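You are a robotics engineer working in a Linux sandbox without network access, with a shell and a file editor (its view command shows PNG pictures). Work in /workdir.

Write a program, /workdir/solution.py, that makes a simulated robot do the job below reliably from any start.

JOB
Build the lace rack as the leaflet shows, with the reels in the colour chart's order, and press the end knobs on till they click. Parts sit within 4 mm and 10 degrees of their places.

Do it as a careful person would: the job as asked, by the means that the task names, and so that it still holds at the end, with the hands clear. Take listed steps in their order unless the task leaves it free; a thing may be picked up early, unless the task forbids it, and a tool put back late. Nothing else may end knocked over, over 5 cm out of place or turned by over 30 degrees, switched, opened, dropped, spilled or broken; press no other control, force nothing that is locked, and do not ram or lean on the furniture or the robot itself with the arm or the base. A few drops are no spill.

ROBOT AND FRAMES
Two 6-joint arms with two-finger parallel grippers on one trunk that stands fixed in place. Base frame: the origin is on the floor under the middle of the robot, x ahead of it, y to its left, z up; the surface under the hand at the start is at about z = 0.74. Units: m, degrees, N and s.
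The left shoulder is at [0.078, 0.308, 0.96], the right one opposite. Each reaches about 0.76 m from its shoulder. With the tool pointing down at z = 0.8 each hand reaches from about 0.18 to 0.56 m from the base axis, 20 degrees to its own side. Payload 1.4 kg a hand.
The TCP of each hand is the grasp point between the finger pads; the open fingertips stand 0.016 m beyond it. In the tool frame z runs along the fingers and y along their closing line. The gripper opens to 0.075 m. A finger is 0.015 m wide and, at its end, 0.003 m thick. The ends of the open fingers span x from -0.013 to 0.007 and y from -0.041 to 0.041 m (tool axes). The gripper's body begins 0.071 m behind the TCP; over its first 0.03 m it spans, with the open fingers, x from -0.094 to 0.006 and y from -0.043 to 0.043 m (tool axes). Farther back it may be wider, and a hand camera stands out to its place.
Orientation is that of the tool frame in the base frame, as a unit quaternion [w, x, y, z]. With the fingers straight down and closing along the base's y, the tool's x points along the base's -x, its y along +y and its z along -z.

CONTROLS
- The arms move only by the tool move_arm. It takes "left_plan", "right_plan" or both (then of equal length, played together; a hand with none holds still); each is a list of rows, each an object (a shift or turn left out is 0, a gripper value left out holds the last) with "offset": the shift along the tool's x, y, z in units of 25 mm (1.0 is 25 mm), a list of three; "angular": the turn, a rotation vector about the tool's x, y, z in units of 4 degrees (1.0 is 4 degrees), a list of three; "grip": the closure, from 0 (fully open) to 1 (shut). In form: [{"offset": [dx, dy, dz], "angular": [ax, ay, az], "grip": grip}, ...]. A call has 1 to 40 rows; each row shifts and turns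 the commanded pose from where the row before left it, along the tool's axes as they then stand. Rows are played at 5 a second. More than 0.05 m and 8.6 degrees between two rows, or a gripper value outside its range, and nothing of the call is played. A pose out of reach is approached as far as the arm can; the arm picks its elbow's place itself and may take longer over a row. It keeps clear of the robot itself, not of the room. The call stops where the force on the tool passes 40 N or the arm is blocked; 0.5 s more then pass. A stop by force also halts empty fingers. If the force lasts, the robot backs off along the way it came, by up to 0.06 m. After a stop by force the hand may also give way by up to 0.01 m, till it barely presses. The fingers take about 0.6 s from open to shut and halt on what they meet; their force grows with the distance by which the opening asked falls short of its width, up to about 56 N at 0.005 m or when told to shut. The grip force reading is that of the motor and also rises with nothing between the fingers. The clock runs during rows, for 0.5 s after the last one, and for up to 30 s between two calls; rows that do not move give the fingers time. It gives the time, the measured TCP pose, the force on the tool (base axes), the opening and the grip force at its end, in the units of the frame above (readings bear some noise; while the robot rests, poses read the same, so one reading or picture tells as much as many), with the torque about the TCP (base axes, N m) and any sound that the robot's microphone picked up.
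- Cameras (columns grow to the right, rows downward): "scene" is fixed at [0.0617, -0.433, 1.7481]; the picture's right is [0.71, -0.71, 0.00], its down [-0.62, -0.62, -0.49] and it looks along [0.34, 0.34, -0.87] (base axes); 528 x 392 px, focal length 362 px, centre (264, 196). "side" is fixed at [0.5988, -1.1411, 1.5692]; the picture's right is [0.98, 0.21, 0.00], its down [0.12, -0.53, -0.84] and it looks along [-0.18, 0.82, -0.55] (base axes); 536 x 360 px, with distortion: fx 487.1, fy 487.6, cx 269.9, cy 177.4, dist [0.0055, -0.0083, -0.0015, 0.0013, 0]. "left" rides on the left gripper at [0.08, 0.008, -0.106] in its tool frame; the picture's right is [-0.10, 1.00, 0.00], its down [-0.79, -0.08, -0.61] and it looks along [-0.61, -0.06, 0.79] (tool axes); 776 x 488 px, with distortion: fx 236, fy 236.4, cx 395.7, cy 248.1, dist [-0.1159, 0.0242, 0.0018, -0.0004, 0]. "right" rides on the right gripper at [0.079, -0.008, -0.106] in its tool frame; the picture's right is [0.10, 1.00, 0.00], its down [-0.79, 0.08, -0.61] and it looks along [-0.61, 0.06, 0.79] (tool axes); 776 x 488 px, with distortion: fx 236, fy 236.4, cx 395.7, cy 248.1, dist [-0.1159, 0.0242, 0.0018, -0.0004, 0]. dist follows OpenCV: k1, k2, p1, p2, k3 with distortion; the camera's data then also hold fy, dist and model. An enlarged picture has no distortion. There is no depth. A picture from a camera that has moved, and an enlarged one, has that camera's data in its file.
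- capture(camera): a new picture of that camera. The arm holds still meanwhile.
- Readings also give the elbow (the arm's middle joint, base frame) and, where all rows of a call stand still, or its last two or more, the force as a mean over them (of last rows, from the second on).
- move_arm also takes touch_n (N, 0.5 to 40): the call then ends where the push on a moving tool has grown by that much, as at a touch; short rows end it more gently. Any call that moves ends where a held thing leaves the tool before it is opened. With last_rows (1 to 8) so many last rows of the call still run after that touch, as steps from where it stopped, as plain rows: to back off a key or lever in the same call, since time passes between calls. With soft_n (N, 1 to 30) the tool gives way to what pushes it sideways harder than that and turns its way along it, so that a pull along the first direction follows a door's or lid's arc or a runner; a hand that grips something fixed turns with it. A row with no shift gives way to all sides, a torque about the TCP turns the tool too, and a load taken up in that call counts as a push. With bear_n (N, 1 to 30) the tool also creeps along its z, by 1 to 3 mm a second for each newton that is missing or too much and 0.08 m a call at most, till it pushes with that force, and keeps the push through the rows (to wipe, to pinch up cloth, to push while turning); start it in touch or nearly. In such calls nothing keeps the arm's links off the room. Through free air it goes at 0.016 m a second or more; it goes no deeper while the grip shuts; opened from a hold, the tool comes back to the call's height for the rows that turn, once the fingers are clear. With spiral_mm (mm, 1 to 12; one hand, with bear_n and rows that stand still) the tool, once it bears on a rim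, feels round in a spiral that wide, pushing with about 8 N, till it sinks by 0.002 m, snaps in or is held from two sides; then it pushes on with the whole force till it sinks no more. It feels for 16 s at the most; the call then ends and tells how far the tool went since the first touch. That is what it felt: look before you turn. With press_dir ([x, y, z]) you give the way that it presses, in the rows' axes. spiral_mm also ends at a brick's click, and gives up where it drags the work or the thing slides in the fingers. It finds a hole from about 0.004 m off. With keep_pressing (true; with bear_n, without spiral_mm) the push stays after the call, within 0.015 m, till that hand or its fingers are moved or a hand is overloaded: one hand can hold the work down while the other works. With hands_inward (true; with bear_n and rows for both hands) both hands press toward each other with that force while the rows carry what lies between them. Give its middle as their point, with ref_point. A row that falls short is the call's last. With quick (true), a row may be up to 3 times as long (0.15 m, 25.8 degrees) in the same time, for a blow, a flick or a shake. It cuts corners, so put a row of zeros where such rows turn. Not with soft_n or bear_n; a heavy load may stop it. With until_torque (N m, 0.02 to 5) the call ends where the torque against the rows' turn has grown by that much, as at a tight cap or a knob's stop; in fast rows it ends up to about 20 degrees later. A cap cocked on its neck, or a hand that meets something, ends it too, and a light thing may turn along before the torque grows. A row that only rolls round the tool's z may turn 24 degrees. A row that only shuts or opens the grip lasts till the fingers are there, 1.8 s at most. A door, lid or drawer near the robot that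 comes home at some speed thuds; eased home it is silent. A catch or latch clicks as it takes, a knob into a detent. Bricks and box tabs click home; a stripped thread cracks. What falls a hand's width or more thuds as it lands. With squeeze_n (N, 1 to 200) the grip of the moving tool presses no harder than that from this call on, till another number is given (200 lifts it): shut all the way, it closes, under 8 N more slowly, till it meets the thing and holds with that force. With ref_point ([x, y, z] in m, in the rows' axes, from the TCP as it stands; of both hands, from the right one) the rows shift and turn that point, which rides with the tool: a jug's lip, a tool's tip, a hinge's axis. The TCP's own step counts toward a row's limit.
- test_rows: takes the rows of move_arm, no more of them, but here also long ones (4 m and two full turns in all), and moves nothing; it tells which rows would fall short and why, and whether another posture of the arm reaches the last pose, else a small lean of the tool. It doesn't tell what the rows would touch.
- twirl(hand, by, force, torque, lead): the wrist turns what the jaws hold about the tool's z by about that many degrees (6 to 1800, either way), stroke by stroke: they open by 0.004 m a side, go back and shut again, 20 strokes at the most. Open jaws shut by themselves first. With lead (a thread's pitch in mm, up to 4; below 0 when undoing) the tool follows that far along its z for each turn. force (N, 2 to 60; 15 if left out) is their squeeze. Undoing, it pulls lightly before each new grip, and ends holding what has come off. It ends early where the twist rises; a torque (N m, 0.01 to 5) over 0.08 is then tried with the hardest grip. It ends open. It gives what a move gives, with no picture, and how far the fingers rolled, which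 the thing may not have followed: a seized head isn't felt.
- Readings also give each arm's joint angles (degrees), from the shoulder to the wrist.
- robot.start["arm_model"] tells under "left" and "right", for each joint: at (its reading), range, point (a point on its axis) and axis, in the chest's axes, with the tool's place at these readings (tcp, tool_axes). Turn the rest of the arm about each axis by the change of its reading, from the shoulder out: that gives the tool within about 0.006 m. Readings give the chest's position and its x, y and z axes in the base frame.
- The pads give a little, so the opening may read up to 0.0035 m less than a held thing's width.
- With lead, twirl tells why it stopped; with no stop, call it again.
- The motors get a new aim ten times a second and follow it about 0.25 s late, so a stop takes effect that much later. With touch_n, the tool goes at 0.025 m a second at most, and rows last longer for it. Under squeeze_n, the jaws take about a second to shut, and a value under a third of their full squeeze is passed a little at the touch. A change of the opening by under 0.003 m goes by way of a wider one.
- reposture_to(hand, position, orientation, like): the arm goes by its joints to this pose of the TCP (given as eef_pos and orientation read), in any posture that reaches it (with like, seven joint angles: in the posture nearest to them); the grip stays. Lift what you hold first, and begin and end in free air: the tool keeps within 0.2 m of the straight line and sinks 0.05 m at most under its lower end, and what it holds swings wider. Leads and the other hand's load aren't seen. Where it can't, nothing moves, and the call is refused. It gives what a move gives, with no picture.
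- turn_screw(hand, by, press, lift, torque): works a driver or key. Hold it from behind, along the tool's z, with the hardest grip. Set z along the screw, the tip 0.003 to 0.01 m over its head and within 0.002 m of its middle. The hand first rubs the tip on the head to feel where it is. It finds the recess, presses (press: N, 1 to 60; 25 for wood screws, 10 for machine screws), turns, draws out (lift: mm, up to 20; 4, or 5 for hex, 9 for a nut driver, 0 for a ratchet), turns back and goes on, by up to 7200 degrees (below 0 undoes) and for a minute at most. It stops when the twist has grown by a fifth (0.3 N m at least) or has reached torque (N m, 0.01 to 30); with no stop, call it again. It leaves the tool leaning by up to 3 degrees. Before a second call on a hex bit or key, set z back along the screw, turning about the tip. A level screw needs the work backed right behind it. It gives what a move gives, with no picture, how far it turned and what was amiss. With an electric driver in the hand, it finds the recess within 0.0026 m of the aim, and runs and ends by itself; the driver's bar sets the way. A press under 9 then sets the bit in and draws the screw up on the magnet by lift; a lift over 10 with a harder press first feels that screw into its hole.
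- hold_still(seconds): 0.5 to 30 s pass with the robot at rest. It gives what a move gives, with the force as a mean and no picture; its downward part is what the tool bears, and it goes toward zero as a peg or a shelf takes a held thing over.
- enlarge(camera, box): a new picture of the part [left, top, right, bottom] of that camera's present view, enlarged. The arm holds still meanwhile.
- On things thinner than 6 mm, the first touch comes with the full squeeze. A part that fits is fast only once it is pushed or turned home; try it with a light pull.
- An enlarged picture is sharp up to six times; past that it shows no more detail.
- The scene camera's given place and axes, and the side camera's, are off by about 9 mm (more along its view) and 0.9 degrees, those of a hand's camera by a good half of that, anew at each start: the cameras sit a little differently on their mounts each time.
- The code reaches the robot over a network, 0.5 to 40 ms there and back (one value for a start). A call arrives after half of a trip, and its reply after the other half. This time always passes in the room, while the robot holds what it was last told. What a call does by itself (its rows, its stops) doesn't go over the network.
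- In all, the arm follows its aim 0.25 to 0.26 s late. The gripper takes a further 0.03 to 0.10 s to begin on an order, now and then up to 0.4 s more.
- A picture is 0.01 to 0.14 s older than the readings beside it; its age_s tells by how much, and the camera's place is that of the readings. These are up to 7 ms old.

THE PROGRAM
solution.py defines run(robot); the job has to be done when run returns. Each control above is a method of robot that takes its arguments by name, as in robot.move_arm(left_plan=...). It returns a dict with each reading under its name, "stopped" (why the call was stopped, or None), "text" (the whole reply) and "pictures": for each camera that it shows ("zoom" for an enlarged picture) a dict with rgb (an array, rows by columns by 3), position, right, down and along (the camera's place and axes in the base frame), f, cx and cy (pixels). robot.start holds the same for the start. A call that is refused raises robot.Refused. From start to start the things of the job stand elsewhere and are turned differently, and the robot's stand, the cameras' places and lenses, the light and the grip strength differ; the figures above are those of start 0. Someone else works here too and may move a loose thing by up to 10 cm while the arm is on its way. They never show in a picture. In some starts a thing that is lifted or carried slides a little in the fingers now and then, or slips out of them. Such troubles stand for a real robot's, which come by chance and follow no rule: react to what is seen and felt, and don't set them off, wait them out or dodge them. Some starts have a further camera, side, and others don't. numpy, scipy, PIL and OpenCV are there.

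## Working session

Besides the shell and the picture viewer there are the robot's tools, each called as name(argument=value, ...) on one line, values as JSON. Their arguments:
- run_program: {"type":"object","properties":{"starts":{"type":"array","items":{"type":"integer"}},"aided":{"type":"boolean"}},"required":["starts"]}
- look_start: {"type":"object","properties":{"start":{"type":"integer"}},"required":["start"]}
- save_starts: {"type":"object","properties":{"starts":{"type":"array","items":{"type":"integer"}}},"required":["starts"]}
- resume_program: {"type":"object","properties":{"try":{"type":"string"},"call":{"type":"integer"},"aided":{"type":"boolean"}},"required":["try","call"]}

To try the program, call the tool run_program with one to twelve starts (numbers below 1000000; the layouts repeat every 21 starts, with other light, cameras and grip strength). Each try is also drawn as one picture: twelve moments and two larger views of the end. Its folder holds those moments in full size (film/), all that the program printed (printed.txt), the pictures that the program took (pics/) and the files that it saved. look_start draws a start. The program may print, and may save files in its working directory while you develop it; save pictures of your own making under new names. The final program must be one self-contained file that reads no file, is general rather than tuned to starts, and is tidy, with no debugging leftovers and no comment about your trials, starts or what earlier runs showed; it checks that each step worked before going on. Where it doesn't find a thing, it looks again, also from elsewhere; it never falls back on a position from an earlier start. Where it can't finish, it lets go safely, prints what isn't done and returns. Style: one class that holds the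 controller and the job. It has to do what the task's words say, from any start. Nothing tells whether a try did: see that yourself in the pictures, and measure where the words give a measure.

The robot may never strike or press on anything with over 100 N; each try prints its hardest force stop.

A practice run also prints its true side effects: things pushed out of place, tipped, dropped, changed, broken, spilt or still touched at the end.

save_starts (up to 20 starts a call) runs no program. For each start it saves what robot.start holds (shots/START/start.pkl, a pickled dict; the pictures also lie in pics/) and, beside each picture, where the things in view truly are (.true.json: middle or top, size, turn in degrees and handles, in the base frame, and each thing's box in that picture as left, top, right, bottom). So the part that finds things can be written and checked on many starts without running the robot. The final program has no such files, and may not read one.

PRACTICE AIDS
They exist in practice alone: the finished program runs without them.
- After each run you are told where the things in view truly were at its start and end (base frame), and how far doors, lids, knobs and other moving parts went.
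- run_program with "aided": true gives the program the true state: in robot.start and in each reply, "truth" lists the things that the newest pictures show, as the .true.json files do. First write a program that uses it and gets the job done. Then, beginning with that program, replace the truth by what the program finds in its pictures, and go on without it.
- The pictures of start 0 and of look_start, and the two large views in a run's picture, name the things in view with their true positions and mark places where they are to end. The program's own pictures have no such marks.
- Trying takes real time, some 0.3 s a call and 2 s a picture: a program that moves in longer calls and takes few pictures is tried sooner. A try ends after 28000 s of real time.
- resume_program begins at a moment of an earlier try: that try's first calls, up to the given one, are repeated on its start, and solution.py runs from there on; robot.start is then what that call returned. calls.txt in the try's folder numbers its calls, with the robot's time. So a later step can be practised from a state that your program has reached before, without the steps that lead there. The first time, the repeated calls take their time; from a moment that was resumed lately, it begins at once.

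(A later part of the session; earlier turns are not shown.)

run_program(starts=[191,193,194,196,197,198,199,200,204,205,206,207])

```text
start 191: the program ran to its end; ended at 971 s after 686 calls; force stops 0; side effects: none; picture: runs/025_start191/film.png
truly, at the start (base frame, m): rack base middle [0.442, -0.061, 0.757], turned 1.0 degrees; stepped upright middle [0.424, 0.374, 0.824], turned -91.0 degrees; brass rod middle [0.404, 0.247, 0.764], turned 0.0 degrees; lace reel middle [0.433, -0.322, 0.776], turned 90.0 degrees; lace reel middle [0.422, -0.431, 0.776], turned 90.0 degrees; lace reel middle [0.254, -0.304, 0.776], turned 90.0 degrees; lace reel middle [0.243, -0.414, 0.776], turned 90.0 degrees; brass rod middle [0.46, 0.247, 0.764], turned -179.0 degrees; lace reel middle [0.249, -0.359, 0.776], turned 90.0 degrees; lace reel middle [0.349, -0.258, 0.776], turned 90.0 degrees; lace reel middle [0.338, -0.368, 0.776], turned 90.0 degrees; lace reel middle [0.333, -0.422, 0.776], turned 90.0 degrees; brass rod middle [0.514, 0.248, 0.764], turned 0.0 degrees; lace reel middle [0.259, -0.249, 0.776], turned 90.0 degrees; lace reel middle [0.428, -0.377, 0.776], turned 90.0 degrees; lace reel middle [0.343, -0.313, 0.776], turned 90.0 degrees
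truly, at the end (base frame, m): rack base middle [0.401, -0.019, 0.757], turned -105.0 degrees; stepped upright middle [0.413, 0.027, 0.836], turned -105.0 degrees; brass rod middle [0.331, 0.015, 0.818], turned -6.0 degrees; lace reel middle [0.333, 0.022, 0.818], turned 73.0 degrees; lace reel middle [0.328, 0.005, 0.817], turned 73.0 degrees; lace reel middle [0.324, -0.012, 0.816], turned -11.0 degrees; lace reel middle [0.319, -0.03, 0.815], turned -11.0 degrees; brass rod middle [0.404, -0.004, 0.854], turned 155.0 degrees; lace reel middle [0.406, 0.003, 0.853], turned -14.0 degrees; lace reel middle [0.401, -0.015, 0.852], turned -11.0 degrees; lace reel middle [0.396, -0.032, 0.851], turned -10.0 degrees; lace reel middle [0.391, -0.049, 0.85], turned 78.0 degrees; brass rod middle [0.477, -0.024, 0.888], turned -5.0 degrees; lace reel middle [0.479, -0.017, 0.888], turned -14.0 degrees; lace reel middle [0.475, -0.034, 0.887], turned -11.0 degrees; lace reel middle [0.47, -0.051, 0.886], turned -2.0 degrees
The lace rack is built.

start 193: the program ran to its end; ended at 1058 s after 713 calls; force stops 0; side effects: none; picture: runs/025_start193/film.png
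truly, at the start (base frame, m): rack base middle [0.404, 0.132, 0.757], turned 85.0 degrees; stepped upright middle [0.496, 0.577, 0.824], turned -71.0 degrees; brass rod middle [0.453, 0.407, 0.764], turned -8.0 degrees; lace reel middle [0.533, -0.175, 0.776], turned 90.0 degrees; lace reel middle [0.531, -0.285, 0.776], turned 90.0 degrees; lace reel middle [0.353, -0.172, 0.776], turned 90.0 degrees; lace reel middle [0.351, -0.282, 0.776], turned 90.0 degrees; brass rod middle [0.509, 0.399, 0.764], turned 172.0 degrees; lace reel middle [0.352, -0.227, 0.776], turned 90.0 degrees; lace reel middle [0.443, -0.118, 0.776], turned 90.0 degrees; lace reel middle [0.442, -0.228, 0.776], turned 90.0 degrees; lace reel middle [0.441, -0.283, 0.776], turned 90.0 degrees; brass rod middle [0.562, 0.392, 0.764], turned -8.0 degrees; lace reel middle [0.353, -0.117, 0.776], turned 90.0 degrees; lace reel middle [0.532, -0.23, 0.776], turned 90.0 degrees; lace reel middle [0.443, -0.173, 0.776], turned 90.0 degrees
truly, at the end (base frame, m): rack base middle [0.379, 0.073, 0.757], turned -92.0 degrees; stepped upright middle [0.38, 0.117, 0.837], turned -92.0 degrees; brass rod middle [0.304, 0.087, 0.818], turned 160.0 degrees; lace reel middle [0.304, 0.095, 0.817], turned 88.0 degrees; lace reel middle [0.303, 0.077, 0.815], turned 88.0 degrees; lace reel middle [0.302, 0.059, 0.814], turned 87.0 degrees; lace reel middle [0.302, 0.041, 0.812], turned 89.0 degrees; brass rod middle [0.379, 0.083, 0.853], turned 160.0 degrees; lace reel middle [0.38, 0.091, 0.852], turned 6.0 degrees; lace reel middle [0.379, 0.073, 0.85], turned 6.0 degrees; lace reel middle [0.378, 0.055, 0.849], turned 6.0 degrees; lace reel middle [0.377, 0.037, 0.847], turned 88.0 degrees;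 brass rod middle [0.454, 0.079, 0.888], turned 160.0 degrees; lace reel middle [0.454, 0.087, 0.887], turned 6.0 degrees; lace reel middle [0.454, 0.069, 0.885], turned 89.0 degrees; lace reel middle [0.453, 0.051, 0.884], turned 7.0 degrees
The lace rack is built.

start 194: the program ran to its end; ended at 1049 s after 716 calls; force stops 0; side effects: none; picture: runs/025_start194/film.png
truly, at the start (base frame, m): rack base middle [0.46, 0.096, 0.757], turned 83.0 degrees; stepped upright middle [0.54, 0.531, 0.824], turned -91.0 degrees; brass rod middle [0.521, 0.301, 0.764], turned 2.0 degrees; lace reel middle [0.608, -0.249, 0.776], turned 0.0 degrees; lace reel middle [0.585, -0.356, 0.776], turned 0.0 degrees; lace reel middle [0.433, -0.211, 0.776], turned 0.0 degrees; lace reel middle [0.409, -0.318, 0.776], turned 0.0 degrees; brass rod middle [0.577, 0.303, 0.764], turned -178.0 degrees; lace reel middle [0.421, -0.265, 0.776], turned 0.0 degrees; lace reel middle [0.532, -0.176, 0.776], turned 0.0 degrees; lace reel middle [0.509, -0.284, 0.776], turned 0.0 degrees; lace reel middle [0.497, -0.337, 0.776], turned 0.0 degrees; brass rod middle [0.631, 0.305, 0.764], turned 2.0 degrees; lace reel middle [0.444, -0.157, 0.776], turned 0.0 degrees; lace reel middle [0.597, -0.303, 0.776], turned 0.0 degrees; lace reel middle [0.52, -0.23, 0.776], turned 0.0 degrees
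truly, at the end (base frame, m): rack base middle [0.37, 0.064, 0.757], turned -104.0 degrees; stepped upright middle [0.38, 0.108, 0.837], turned -104.0 degrees; brass rod middle [0.3, 0.094, 0.818], turned 4.0 degrees; lace reel middle [0.302, 0.101, 0.817], turned 77.0 degrees; lace reel middle [0.297, 0.084, 0.815], turned 76.0 degrees; lace reel middle [0.293, 0.067, 0.814], turned 76.0 degrees; lace reel middle [0.288, 0.049, 0.812], turned 77.0 degrees; brass rod middle [0.372, 0.075, 0.853], turned 148.0 degrees; lace reel middle [0.374, 0.082, 0.852], turned -5.0 degrees; lace reel middle [0.37, 0.065, 0.85], turned -5.0 degrees; lace reel middle [0.365, 0.048, 0.849], turned 76.0 degrees; lace reel middle [0.361, 0.03, 0.847], turned 76.0 degrees; brass rod middle [0.444, 0.056, 0.888], turned 4.0 degrees; lace reel middle [0.446, 0.063, 0.887], turned -5.0 degrees; lace reel middle [0.442, 0.046, 0.885], turned 11.0 degrees; lace reel middle [0.438, 0.028, 0.884], turned -5.0 degrees
The lace rack is built.

start 196: the program ran to its end; ended at 1007 s after 685 calls; force stops 0; side effects: none; picture: runs/025_start196/film.png
truly, at the start (base frame, m): rack base middle [0.358, -0.05, 0.757], turned 178.0 degrees; stepped upright middle [0.475, 0.382, 0.824], turned -84.0 degrees; brass rod middle [0.349, 0.17, 0.764], turned -3.0 degrees; lace reel middle [0.483, -0.321, 0.776], turned 90.0 degrees; lace reel middle [0.498, -0.43, 0.776], turned 90.0 degrees; lace reel middle [0.305, -0.346, 0.776], turned 90.0 degrees; lace reel middle [0.32, -0.455, 0.776], turned 90.0 degrees; brass rod middle [0.405, 0.167, 0.764], turned 177.0 degrees; lace reel middle [0.313, -0.401, 0.776], turned 90.0 degrees; lace reel middle [0.386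, -0.279, 0.776], turned 90.0 degrees; lace reel middle [0.402, -0.388, 0.776], turned 90.0 degrees; lace reel middle [0.409, -0.442, 0.776], turned 90.0 degrees; brass rod middle [0.459, 0.165, 0.764], turned -3.0 degrees; lace reel middle [0.297, -0.292, 0.776], turned 90.0 degrees; lace reel middle [0.491, -0.376, 0.776], turned 90.0 degrees; lace reel middle [0.394, -0.334, 0.776], turned 90.0 degrees
truly, at the end (base frame, m): rack base middle [0.408, -0.034, 0.757], turned -107.0 degrees; stepped upright middle [0.421, 0.011, 0.836], turned -107.0 degrees; brass rod middle [0.34, 0.002, 0.818], turned -7.0 degrees; lace reel middle [0.342, 0.009, 0.817], turned 71.0 degrees; lace reel middle [0.337, -0.008, 0.817], turned 71.0 degrees; lace reel middle [0.332, -0.025, 0.816], turned 71.0 degrees; lace reel middle [0.327, -0.043, 0.815], turned 74.0 degrees; brass rod middle [0.412, -0.021, 0.853], turned 152.0 degrees; lace reel middle [0.414, -0.013, 0.852], turned -12.0 degrees; lace reel middle [0.409, -0.03, 0.852], turned -12.0 degrees; lace reel middle [0.403, -0.048, 0.851], turned 10.0 degrees; lace reel middle [0.398, -0.065, 0.85], turned 73.0 degrees; brass rod middle [0.483, -0.043, 0.888], turned -6.0 degrees; lace reel middle [0.485, -0.035, 0.887], turned -12.0 degrees; lace reel middle [0.48, -0.052, 0.887], turned -12.0 degrees; lace reel middle [0.475, -0.07, 0.886], turned -12.0 degrees
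the second knob: the second knob is not where it was
The lace rack is built.

start 197: the program ran to its end; ended at 1015 s after 680 calls; force stops 0; side effects: none; picture: runs/025_start197/film.png
truly, at the start (base frame, m): rack base middle [0.507, 0.049, 0.757], turned -17.0 degrees; stepped upright middle [0.473, 0.441, 0.824], turned -105.0 degrees; brass rod middle [0.444, 0.28, 0.764], turned 6.0 degrees; lace reel middle [0.48, -0.268, 0.776], turned 90.0 degrees; lace reel middle [0.485, -0.378, 0.776], turned 90.0 degrees; lace reel middle [0.301, -0.276, 0.776], turned 90.0 degrees; lace reel middle [0.305, -0.386, 0.776], turned 90.0 degrees; brass rod middle [0.5, 0.286, 0.764], turned -173.0 degrees; lace reel middle [0.303, -0.331, 0.776], turned 90.0 degrees; lace reel middle [0.388, -0.217, 0.776], turned 90.0 degrees; lace reel middle [0.393, -0.327, 0.776], turned 90.0 degrees; lace reel middle [0.395, -0.382, 0.776], turned 90.0 degrees; brass rod middle [0.554, 0.292, 0.764], turned 6.0 degrees; lace reel middle [0.298, -0.221, 0.776], turned 90.0 degrees; lace reel middle [0.483, -0.323, 0.776], turned 90.0 degrees; lace reel middle [0.39, -0.272, 0.776], turned 90.0 degrees
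truly, at the end (base frame, m): rack base middle [0.417, -0.011, 0.757], turned -100.0 degrees; stepped upright middle [0.424, 0.035, 0.836], turned -100.0 degrees; brass rod middle [0.344, 0.016, 0.818], turned 3.0 degrees; lace reel middle [0.345, 0.024, 0.817], turned 79.0 degrees; lace reel middle [0.342, 0.006, 0.816], turned 79.0 degrees; lace reel middle [0.34, -0.012, 0.815], turned -4.0 degrees; lace reel middle [0.336, -0.03, 0.814], turned -4.0 degrees; brass rod middle [0.419, 0.002, 0.853], turned 157.0 degrees; lace reel middle [0.42, 0.01, 0.852], turned -4.0 degrees; lace reel middle [0.417, -0.008, 0.851], turned 79.0 degrees; lace reel middle [0.414, -0.026, 0.85], turned 79.0 degrees; lace reel middle [0.411, -0.043, 0.849], turned 79.0 degrees; brass rod middle [0.492, -0.011, 0.888], turned 3.0 degrees; lace reel middle [0.493, -0.004, 0.887], turned -4.0 degrees; lace reel middle [0.49, -0.021, 0.886], turned -4.0 degrees; lace reel middle [0.488, -0.039, 0.885], turned -4.0 degrees
The lace rack is built.

start 198: the program ran to its end; ended at 959 s after 664 calls; force stops 0; side effects: none; picture: runs/025_start198/film.png
truly, at the start (base frame, m): rack base middle [0.38, -0.097, 0.757], turned -117.0 degrees; stepped upright middle [0.454, 0.384, 0.824], turned -91.0 degrees; brass rod middle [0.251, 0.201, 0.764], turned 25.0 degrees; lace reel middle [0.488, -0.388, 0.776], turned 90.0 degrees; lace reel middle [0.463, -0.495, 0.776], turned 90.0 degrees; lace reel middle [0.312, -0.348, 0.776], turned 90.0 degrees; lace reel middle [0.288, -0.455, 0.776], turned 90.0 degrees; brass rod middle [0.302, 0.225, 0.764], turned -155.0 degrees; lace reel middle [0.3, -0.401, 0.776], turned 90.0 degrees; lace reel middle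 [0.412, -0.314, 0.776], turned 90.0 degrees; lace reel middle [0.388, -0.421, 0.776], turned 90.0 degrees; lace reel middle [0.375, -0.475, 0.776], turned 90.0 degrees; brass rod middle [0.35, 0.247, 0.764], turned 25.0 degrees; lace reel middle [0.324, -0.294, 0.776], turned 90.0 degrees; lace reel middle [0.475, -0.441, 0.776], turned 90.0 degrees; lace reel middle [0.4, -0.368, 0.776], turned 90.0 degrees
truly, at the end (base frame, m): rack base middle [0.419, -0.013, 0.757], turned -107.0 degrees; stepped upright middle [0.433, 0.032, 0.836], turned -107.0 degrees; brass rod middle [0.352, 0.023, 0.818], turned -15.0 degrees; lace reel middle [0.354, 0.031, 0.817], turned 73.0 degrees; lace reel middle [0.349, 0.013, 0.817], turned 158.0 degrees; lace reel middle [0.343, -0.004, 0.816], turned 72.0 degrees; lace reel middle [0.338, -0.021, 0.815], turned 71.0 degrees; brass rod middle [0.423, 0.001, 0.853], turned -8.0 degrees; lace reel middle [0.425, 0.008, 0.853], turned -12.0 degrees; lace reel middle [0.42, -0.009, 0.852], turned -9.0 degrees; lace reel middle [0.414, -0.026, 0.851], turned -13.0 degrees; lace reel middle [0.408, -0.043, 0.85], turned -13.0 degrees; brass rod middle [0.494, -0.022, 0.888], turned -15.0 degrees; lace reel middle [0.496, -0.014, 0.887], turned -13.0 degrees; lace reel middle [0.491, -0.032, 0.887], turned -12.0 degrees; lace reel middle [0.485, -0.049, 0.886], turned -12.0 degrees
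The lace rack is built.

start 199: the program ran to its end; ended at 947 s after 665 calls; force stops 0; side effects: none; picture: runs/025_start199/film.png
truly, at the start (base frame, m): rack base middle [0.515, -0.062, 0.757], turned 175.0 degrees; stepped upright middle [0.407, 0.402, 0.824], turned -53.0 degrees; brass rod middle [0.492, 0.178, 0.764], turned -9.0 degrees; lace reel middle [0.511, -0.302, 0.776], turned 0.0 degrees; lace reel middle [0.515, -0.412, 0.776], turned 0.0 degrees; lace reel middle [0.331, -0.309, 0.776], turned 0.0 degrees; lace reel middle [0.335, -0.418, 0.776], turned 0.0 degrees; brass rod middle [0.548, 0.169, 0.764], turned 171.0 degrees; lace reel middle [0.333, -0.364, 0.776], turned 0.0 degrees; lace reel middle [0.419, -0.25, 0.776], turned 0.0 degrees; lace reel middle [0.423, -0.36, 0.776], turned 0.0 degrees; lace reel middle [0.425, -0.415, 0.776], turned 0.0 degrees; brass rod middle [0.601, 0.161, 0.764], turned -9.0 degrees; lace reel middle [0.329, -0.254, 0.776], turned 0.0 degrees; lace reel middle [0.513, -0.357, 0.776], turned 0.0 degrees; lace reel middle [0.421, -0.305, 0.776], turned 0.0 degrees
truly, at the end (base frame, m): rack base middle [0.417, -0.018, 0.757], turned -109.0 degrees; stepped upright middle [0.433, 0.025, 0.836], turned -109.0 degrees; brass rod middle [0.352, 0.019, 0.818], turned -9.0 degrees; lace reel middle [0.355, 0.027, 0.817], turned 72.0 degrees; lace reel middle [0.349, 0.01, 0.816], turned 71.0 degrees; lace reel middle [0.342, -0.007, 0.816], turned 70.0 degrees; lace reel middle [0.336, -0.024, 0.815], turned 70.0 degrees; brass rod middle [0.423, -0.006, 0.853], turned 150.0 degrees; lace reel middle [0.425, 0.001, 0.852], turned -14.0 degrees; lace reel middle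 [0.419, -0.016, 0.851], turned -14.0 degrees; lace reel middle [0.413, -0.033, 0.851], turned 71.0 degrees; lace reel middle [0.407, -0.05, 0.85], turned 71.0 degrees; brass rod middle [0.493, -0.031, 0.888], turned -9.0 degrees; lace reel middle [0.495, -0.023, 0.887], turned -14.0 degrees; lace reel middle [0.489, -0.04, 0.886], turned -14.0 degrees; lace reel middle [0.483, -0.057, 0.886], turned -14.0 degrees
The lace rack is built.

start 200: the program ran to its end; ended at 1097 s after 714 calls; force stops 0; side effects: none; picture: runs/025_start200/film.png
truly, at the start (base frame, m): rack base middle [0.388, 0.07, 0.757], turned 110.0 degrees; stepped upright middle [0.36, 0.482, 0.824], turned -123.0 degrees; brass rod middle [0.397, 0.328, 0.764], turned 0.0 degrees; lace reel middle [0.443, -0.244, 0.776], turned 90.0 degrees; lace reel middle [0.446, -0.354, 0.776], turned 90.0 degrees; lace reel middle [0.263, -0.249, 0.776], turned 90.0 degrees; lace reel middle [0.266, -0.359, 0.776], turned 90.0 degrees; brass rod middle [0.453, 0.328, 0.764], turned -180.0 degrees; lace reel middle [0.265, -0.304, 0.776], turned 90.0 degrees; lace reel middle [0.351, -0.192, 0.776], turned 90.0 degrees; lace reel middle [0.355, -0.302, 0.776], turned 90.0 degrees; lace reel middle [0.356, -0.357, 0.776], turned 90.0 degrees; brass rod middle [0.507, 0.327, 0.764], turned 0.0 degrees; lace reel middle [0.261, -0.194, 0.776], turned 90.0 degrees; lace reel middle [0.445, -0.299, 0.776], turned 90.0 degrees; lace reel middle [0.353, -0.247, 0.776], turned 90.0 degrees
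truly, at the end (base frame, m): rack base middle [0.389, 0.013, 0.757], turned -108.0 degrees; stepped upright middle [0.404, 0.057, 0.836], turned -108.0 degrees; brass rod middle [0.323, 0.048, 0.818], turned -5.0 degrees; lace reel middle [0.325, 0.055, 0.817], turned -12.0 degrees; lace reel middle [0.32, 0.038, 0.816], turned -12.0 degrees; lace reel middle [0.315, 0.021, 0.815], turned -11.0 degrees; lace reel middle [0.309, 0.004, 0.814], turned 73.0 degrees; brass rod middle [0.394, 0.025, 0.853], turned 150.0 degrees; lace reel middle [0.396, 0.032, 0.852], turned -12.0 degrees; lace reel middle [0.391, 0.015, 0.851], turned -12.0 degrees; lace reel middle [0.385, -0.002, 0.85], turned -8.0 degrees; lace reel middle [0.38, -0.019, 0.849], turned 74.0 degrees; brass rod middle [0.466, 0.002, 0.888], turned -5.0 degrees; lace reel middle [0.468, 0.009, 0.887], turned -12.0 degrees; lace reel middle [0.463, -0.008, 0.886], turned -12.0 degrees; lace reel middle [0.457, -0.025, 0.885], turned -12.0 degrees
the upright: the arm stopped: stopped in row 4 (left hand): the arm was blocked; the commanded pose is now the measured one
The lace rack is built.

start 204: the program ran to its end; ended at 956 s after 666 calls; force stops 0; side effects: none; picture: runs/025_start204/film.png
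truly, at the start (base frame, m): rack base middle [0.535, 0.046, 0.757], turned -103.0 degrees; stepped upright middle [0.537, 0.444, 0.824], turned -62.0 degrees; brass rod middle [0.431, 0.256, 0.764], turned 7.0 degrees; lace reel middle [0.553, -0.266, 0.776], turned 0.0 degrees; lace reel middle [0.585, -0.371, 0.776], turned 0.0 degrees; lace reel middle [0.381, -0.318, 0.776], turned 0.0 degrees; lace reel middle [0.413, -0.423, 0.776], turned 0.0 degrees; brass rod middle [0.486, 0.263, 0.764], turned -172.0 degrees; lace reel middle [0.397, -0.371, 0.776], turned 0.0 degrees; lace reel middle [0.451, -0.239, 0.776], turned 0.0 degrees; lace reel middle [0.483, -0.344, 0.776], turned 0.0 degrees; lace reel middle [0.499, -0.397, 0.776], turned 0.0 degrees; brass rod middle [0.54, 0.27, 0.764], turned 7.0 degrees; lace reel middle [0.365, -0.265, 0.776], turned 0.0 degrees; lace reel middle [0.569, -0.318, 0.776], turned 0.0 degrees; lace reel middle [0.467, -0.292, 0.776], turned 0.0 degrees
truly, at the end (base frame, m): rack base middle [0.401, 0.033, 0.757], turned -98.0 degrees; stepped upright middle [0.406, 0.079, 0.836], turned -98.0 degrees; brass rod middle [0.328, 0.057, 0.818], turned 3.0 degrees; lace reel middle [0.329, 0.065, 0.817], turned 81.0 degrees; lace reel middle [0.326, 0.047, 0.816], turned 81.0 degrees; lace reel middle [0.324, 0.029, 0.816], turned 3.0 degrees; lace reel middle [0.321, 0.011, 0.814], turned 81.0 degrees; brass rod middle [0.402, 0.046, 0.853], turned 160.0 degrees; lace reel middle [0.403, 0.054, 0.852], turned -3.0 degrees; lace reel middle [0.4, 0.036, 0.851], turned -3.0 degrees; lace reel middle [0.398, 0.018, 0.85], turned 81.0 degrees; lace reel middle [0.395, 0.001, 0.849], turned 82.0 degrees; brass rod middle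 [0.477, 0.036, 0.888], turned 3.0 degrees; lace reel middle [0.478, 0.044, 0.887], turned -2.0 degrees; lace reel middle [0.475, 0.026, 0.886], turned -2.0 degrees; lace reel middle [0.473, 0.008, 0.885], turned -3.0 degrees
The lace rack is built.

start 205: the program ran to its end; ended at 1010 s after 691 calls; force stops 0; side effects: none; picture: runs/025_start205/film.png
truly, at the start (base frame, m): rack base middle [0.455, 0.089, 0.757], turned -151.0 degrees; stepped upright middle [0.498, 0.547, 0.824], turned -101.0 degrees; brass rod middle [0.509, 0.383, 0.764], turned 2.0 degrees; lace reel middle [0.573, -0.251, 0.776], turned 90.0 degrees; lace reel middle [0.567, -0.36, 0.776], turned 90.0 degrees; lace reel middle [0.394, -0.24, 0.776], turned 91.0 degrees; lace reel middle [0.387, -0.349, 0.776], turned 90.0 degrees; brass rod middle [0.565, 0.386, 0.764], turned -177.0 degrees; lace reel middle [0.39, -0.295, 0.776], turned 90.0 degrees; lace reel middle [0.487, -0.19, 0.776], turned 90.0 degrees; lace reel middle [0.48, -0.3, 0.776], turned 90.0 degrees; lace reel middle [0.477, -0.355, 0.776], turned 90.0 degrees; brass rod middle [0.619, 0.388, 0.764], turned 2.0 degrees; lace reel middle [0.397, -0.185, 0.776], turned 90.0 degrees; lace reel middle [0.57, -0.306, 0.776], turned 90.0 degrees; lace reel middle [0.483, -0.245, 0.776], turned 90.0 degrees
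truly, at the end (base frame, m): rack base middle [0.372, 0.062, 0.757], turned -101.0 degrees; stepped upright middle [0.38, 0.107, 0.836], turned -101.0 degrees; brass rod middle [0.3, 0.089, 0.818], turned 3.0 degrees; lace reel middle [0.301, 0.097, 0.817], turned 77.0 degrees; lace reel middle [0.298, 0.079, 0.816], turned 77.0 degrees; lace reel middle [0.295, 0.061, 0.815], turned 78.0 degrees; lace reel middle [0.291, 0.044, 0.814], turned 77.0 degrees; brass rod middle [0.373, 0.075, 0.853], turned 156.0 degrees; lace reel middle [0.375, 0.083, 0.852], turned -5.0 degrees; lace reel middle [0.371, 0.065, 0.851], turned 78.0 degrees; lace reel middle [0.368, 0.047, 0.85], turned -5.0 degrees; lace reel middle [0.365, 0.03, 0.849], turned -5.0 degrees; brass rod middle [0.447, 0.06, 0.888], turned 3.0 degrees; lace reel middle [0.449, 0.068, 0.887], turned -4.0 degrees; lace reel middle [0.446, 0.05, 0.886], turned -4.0 degrees; lace reel middle [0.442, 0.033, 0.885], turned 13.0 degrees
the second knob: the second knob is not where it was
The lace rack is built.

start 206: the program ran to its end; ended at 1202 s after 775 calls; force stops 1, the hardest at 40 N; side effects: none; picture: runs/025_start206/film.png
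truly, at the start (base frame, m): rack base middle [0.308, 0.006, 0.757], turned 174.0 degrees; stepped upright middle [0.402, 0.48, 0.824], turned -109.0 degrees; brass rod middle [0.41, 0.267, 0.764], turned -15.0 degrees; lace reel middle [0.474, -0.3, 0.776], turned 90.0 degrees; lace reel middle [0.466, -0.41, 0.776], turned 90.0 degrees; lace reel middle [0.294, -0.287, 0.776], turned 92.0 degrees; lace reel middle [0.286, -0.396, 0.776], turned 90.0 degrees; brass rod middle [0.464, 0.253, 0.764], turned 165.0 degrees; lace reel middle [0.29, -0.342, 0.776], turned 90.0 degrees; lace reel middle [0.388, -0.239, 0.776], turned 90.0 degrees; lace reel middle [0.38, -0.348, 0.776], turned 90.0 degrees; lace reel middle [0.376, -0.403, 0.776], turned 90.0 degrees; brass rod middle [0.516, 0.24, 0.764], turned -15.0 degrees; lace reel middle [0.299, -0.232, 0.776], turned 90.0 degrees; lace reel middle [0.47, -0.355, 0.776], turned 90.0 degrees; lace reel middle [0.384, -0.294, 0.776], turned 90.0 degrees
truly, at the end (base frame, m): rack base middle [0.401, 0.008, 0.757], turned -109.0 degrees; stepped upright middle [0.415, 0.052, 0.836], turned -109.0 degrees; brass rod middle [0.333, 0.045, 0.818], turned -9.0 degrees; lace reel middle [0.336, 0.052, 0.817], turned -14.0 degrees; lace reel middle [0.33, 0.035, 0.817], turned -14.0 degrees; lace reel middle [0.324, 0.018, 0.816], turned 71.0 degrees; lace reel middle [0.318, 0.001, 0.815], turned 73.0 degrees; brass rod middle [0.404, 0.021, 0.853], turned 151.0 degrees; lace reel middle [0.407, 0.029, 0.852], turned -14.0 degrees; lace reel middle [0.401, 0.012, 0.852], turned -14.0 degrees; lace reel middle [0.396, -0.006, 0.851], turned -14.0 degrees; lace reel middle [0.39, -0.023, 0.85], turned -14.0 degrees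; brass rod middle [0.476, -0.003, 0.888], turned -9.0 degrees; lace reel middle [0.478, 0.004, 0.887], turned -14.0 degrees; lace reel middle [0.473, -0.013, 0.887], turned -14.0 degrees; lace reel middle [0.467, -0.03, 0.886], turned -14.0 degrees
the second knob: the arm stopped: stopped in row 1 (left hand): the force on the tool passed its limit at 40 N (the readings are from after the stop); the commanded pose is now the measured one
the third knob: the third knob is not where it was
The lace rack is built.

start 207: the program ran to its end; ended at 1045 s after 694 calls; force stops 0; side effects: none; picture: runs/025_start207/film.png
truly, at the start (base frame, m): rack base middle [0.565, -0.053, 0.757], turned 4.0 degrees; stepped upright middle [0.513, 0.37, 0.824], turned -84.0 degrees; brass rod middle [0.463, 0.246, 0.764], turned 0.0 degrees; lace reel middle [0.536, -0.414, 0.776], turned 90.0 degrees; lace reel middle [0.514, -0.521, 0.776], turned 90.0 degrees; lace reel middle [0.36, -0.377, 0.776], turned 90.0 degrees; lace reel middle [0.338, -0.485, 0.776], turned 90.0 degrees; brass rod middle [0.519, 0.245, 0.764], turned 180.0 degrees; lace reel middle [0.349, -0.431, 0.776], turned 90.0 degrees; lace reel middle [0.46, -0.341, 0.776], turned 90.0 degrees; lace reel middle [0.437, -0.449, 0.776], turned 90.0 degrees; lace reel middle [0.426, -0.503, 0.776], turned 90.0 degrees; brass rod middle [0.573, 0.245, 0.764], turned 0.0 degrees; lace reel middle [0.371, -0.323, 0.776], turned 90.0 degrees; lace reel middle [0.525, -0.468, 0.776], turned 90.0 degrees; lace reel middle [0.448, -0.395, 0.776], turned 90.0 degrees
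truly, at the end (base frame, m): rack base middle [0.403, -0.006, 0.757], turned -103.0 degrees; stepped upright middle [0.413, 0.04, 0.836], turned -103.0 degrees; brass rod middle [0.333, 0.025, 0.818], turned -2.0 degrees; lace reel middle [0.335, 0.032, 0.817], turned 77.0 degrees; lace reel middle [0.331, 0.015, 0.816], turned 78.0 degrees; lace reel middle [0.326, -0.003, 0.816], turned 76.0 degrees; lace reel middle [0.322, -0.021, 0.815], turned 78.0 degrees; brass rod middle [0.405, 0.008, 0.853], turned 156.0 degrees; lace reel middle [0.407, 0.016, 0.853], turned -5.0 degrees; lace reel middle [0.403, -0.002, 0.852], turned -7.0 degrees; lace reel middle [0.4, -0.02, 0.851], turned 79.0 degrees; lace reel middle [0.395, -0.037, 0.85], turned 79.0 degrees; brass rod middle [0.479, -0.009, 0.888], turned -2.0 degrees; lace reel middle [0.481, -0.001, 0.887], turned -8.0 degrees; lace reel middle [0.477, -0.019, 0.887], turned -6.0 degrees; lace reel middle [0.473, -0.037, 0.886], turned -5.0 degrees
The lace rack is built.
```

```bash
cd /workdir; ls; ls runs | tail -30; wc -l dev/src/*.py solution.py
```

```text
dev
pics
runs
shots
solution.py
start0
023_start145
023_start149
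023_start155
023_start156
023_start157
023_start158
024_start168
024_start169
024_start170
024_start171
024_start174
024_start177
024_start179
024_start180
024_start181
024_start182
024_start185
024_start187
025_start191
025_start193
025_start194
025_start196
025_start197
025_start198
025_start199
025_start200
025_start204
025_start205
025_start206
025_start207
   655 dev/src/10_geom.py
   261 dev/src/20_belief.py
   155 dev/src/30_motion.py
   265 dev/src/40_find.py
   620 dev/src/50_job.py
  1996 solution.py
  3952 total
```

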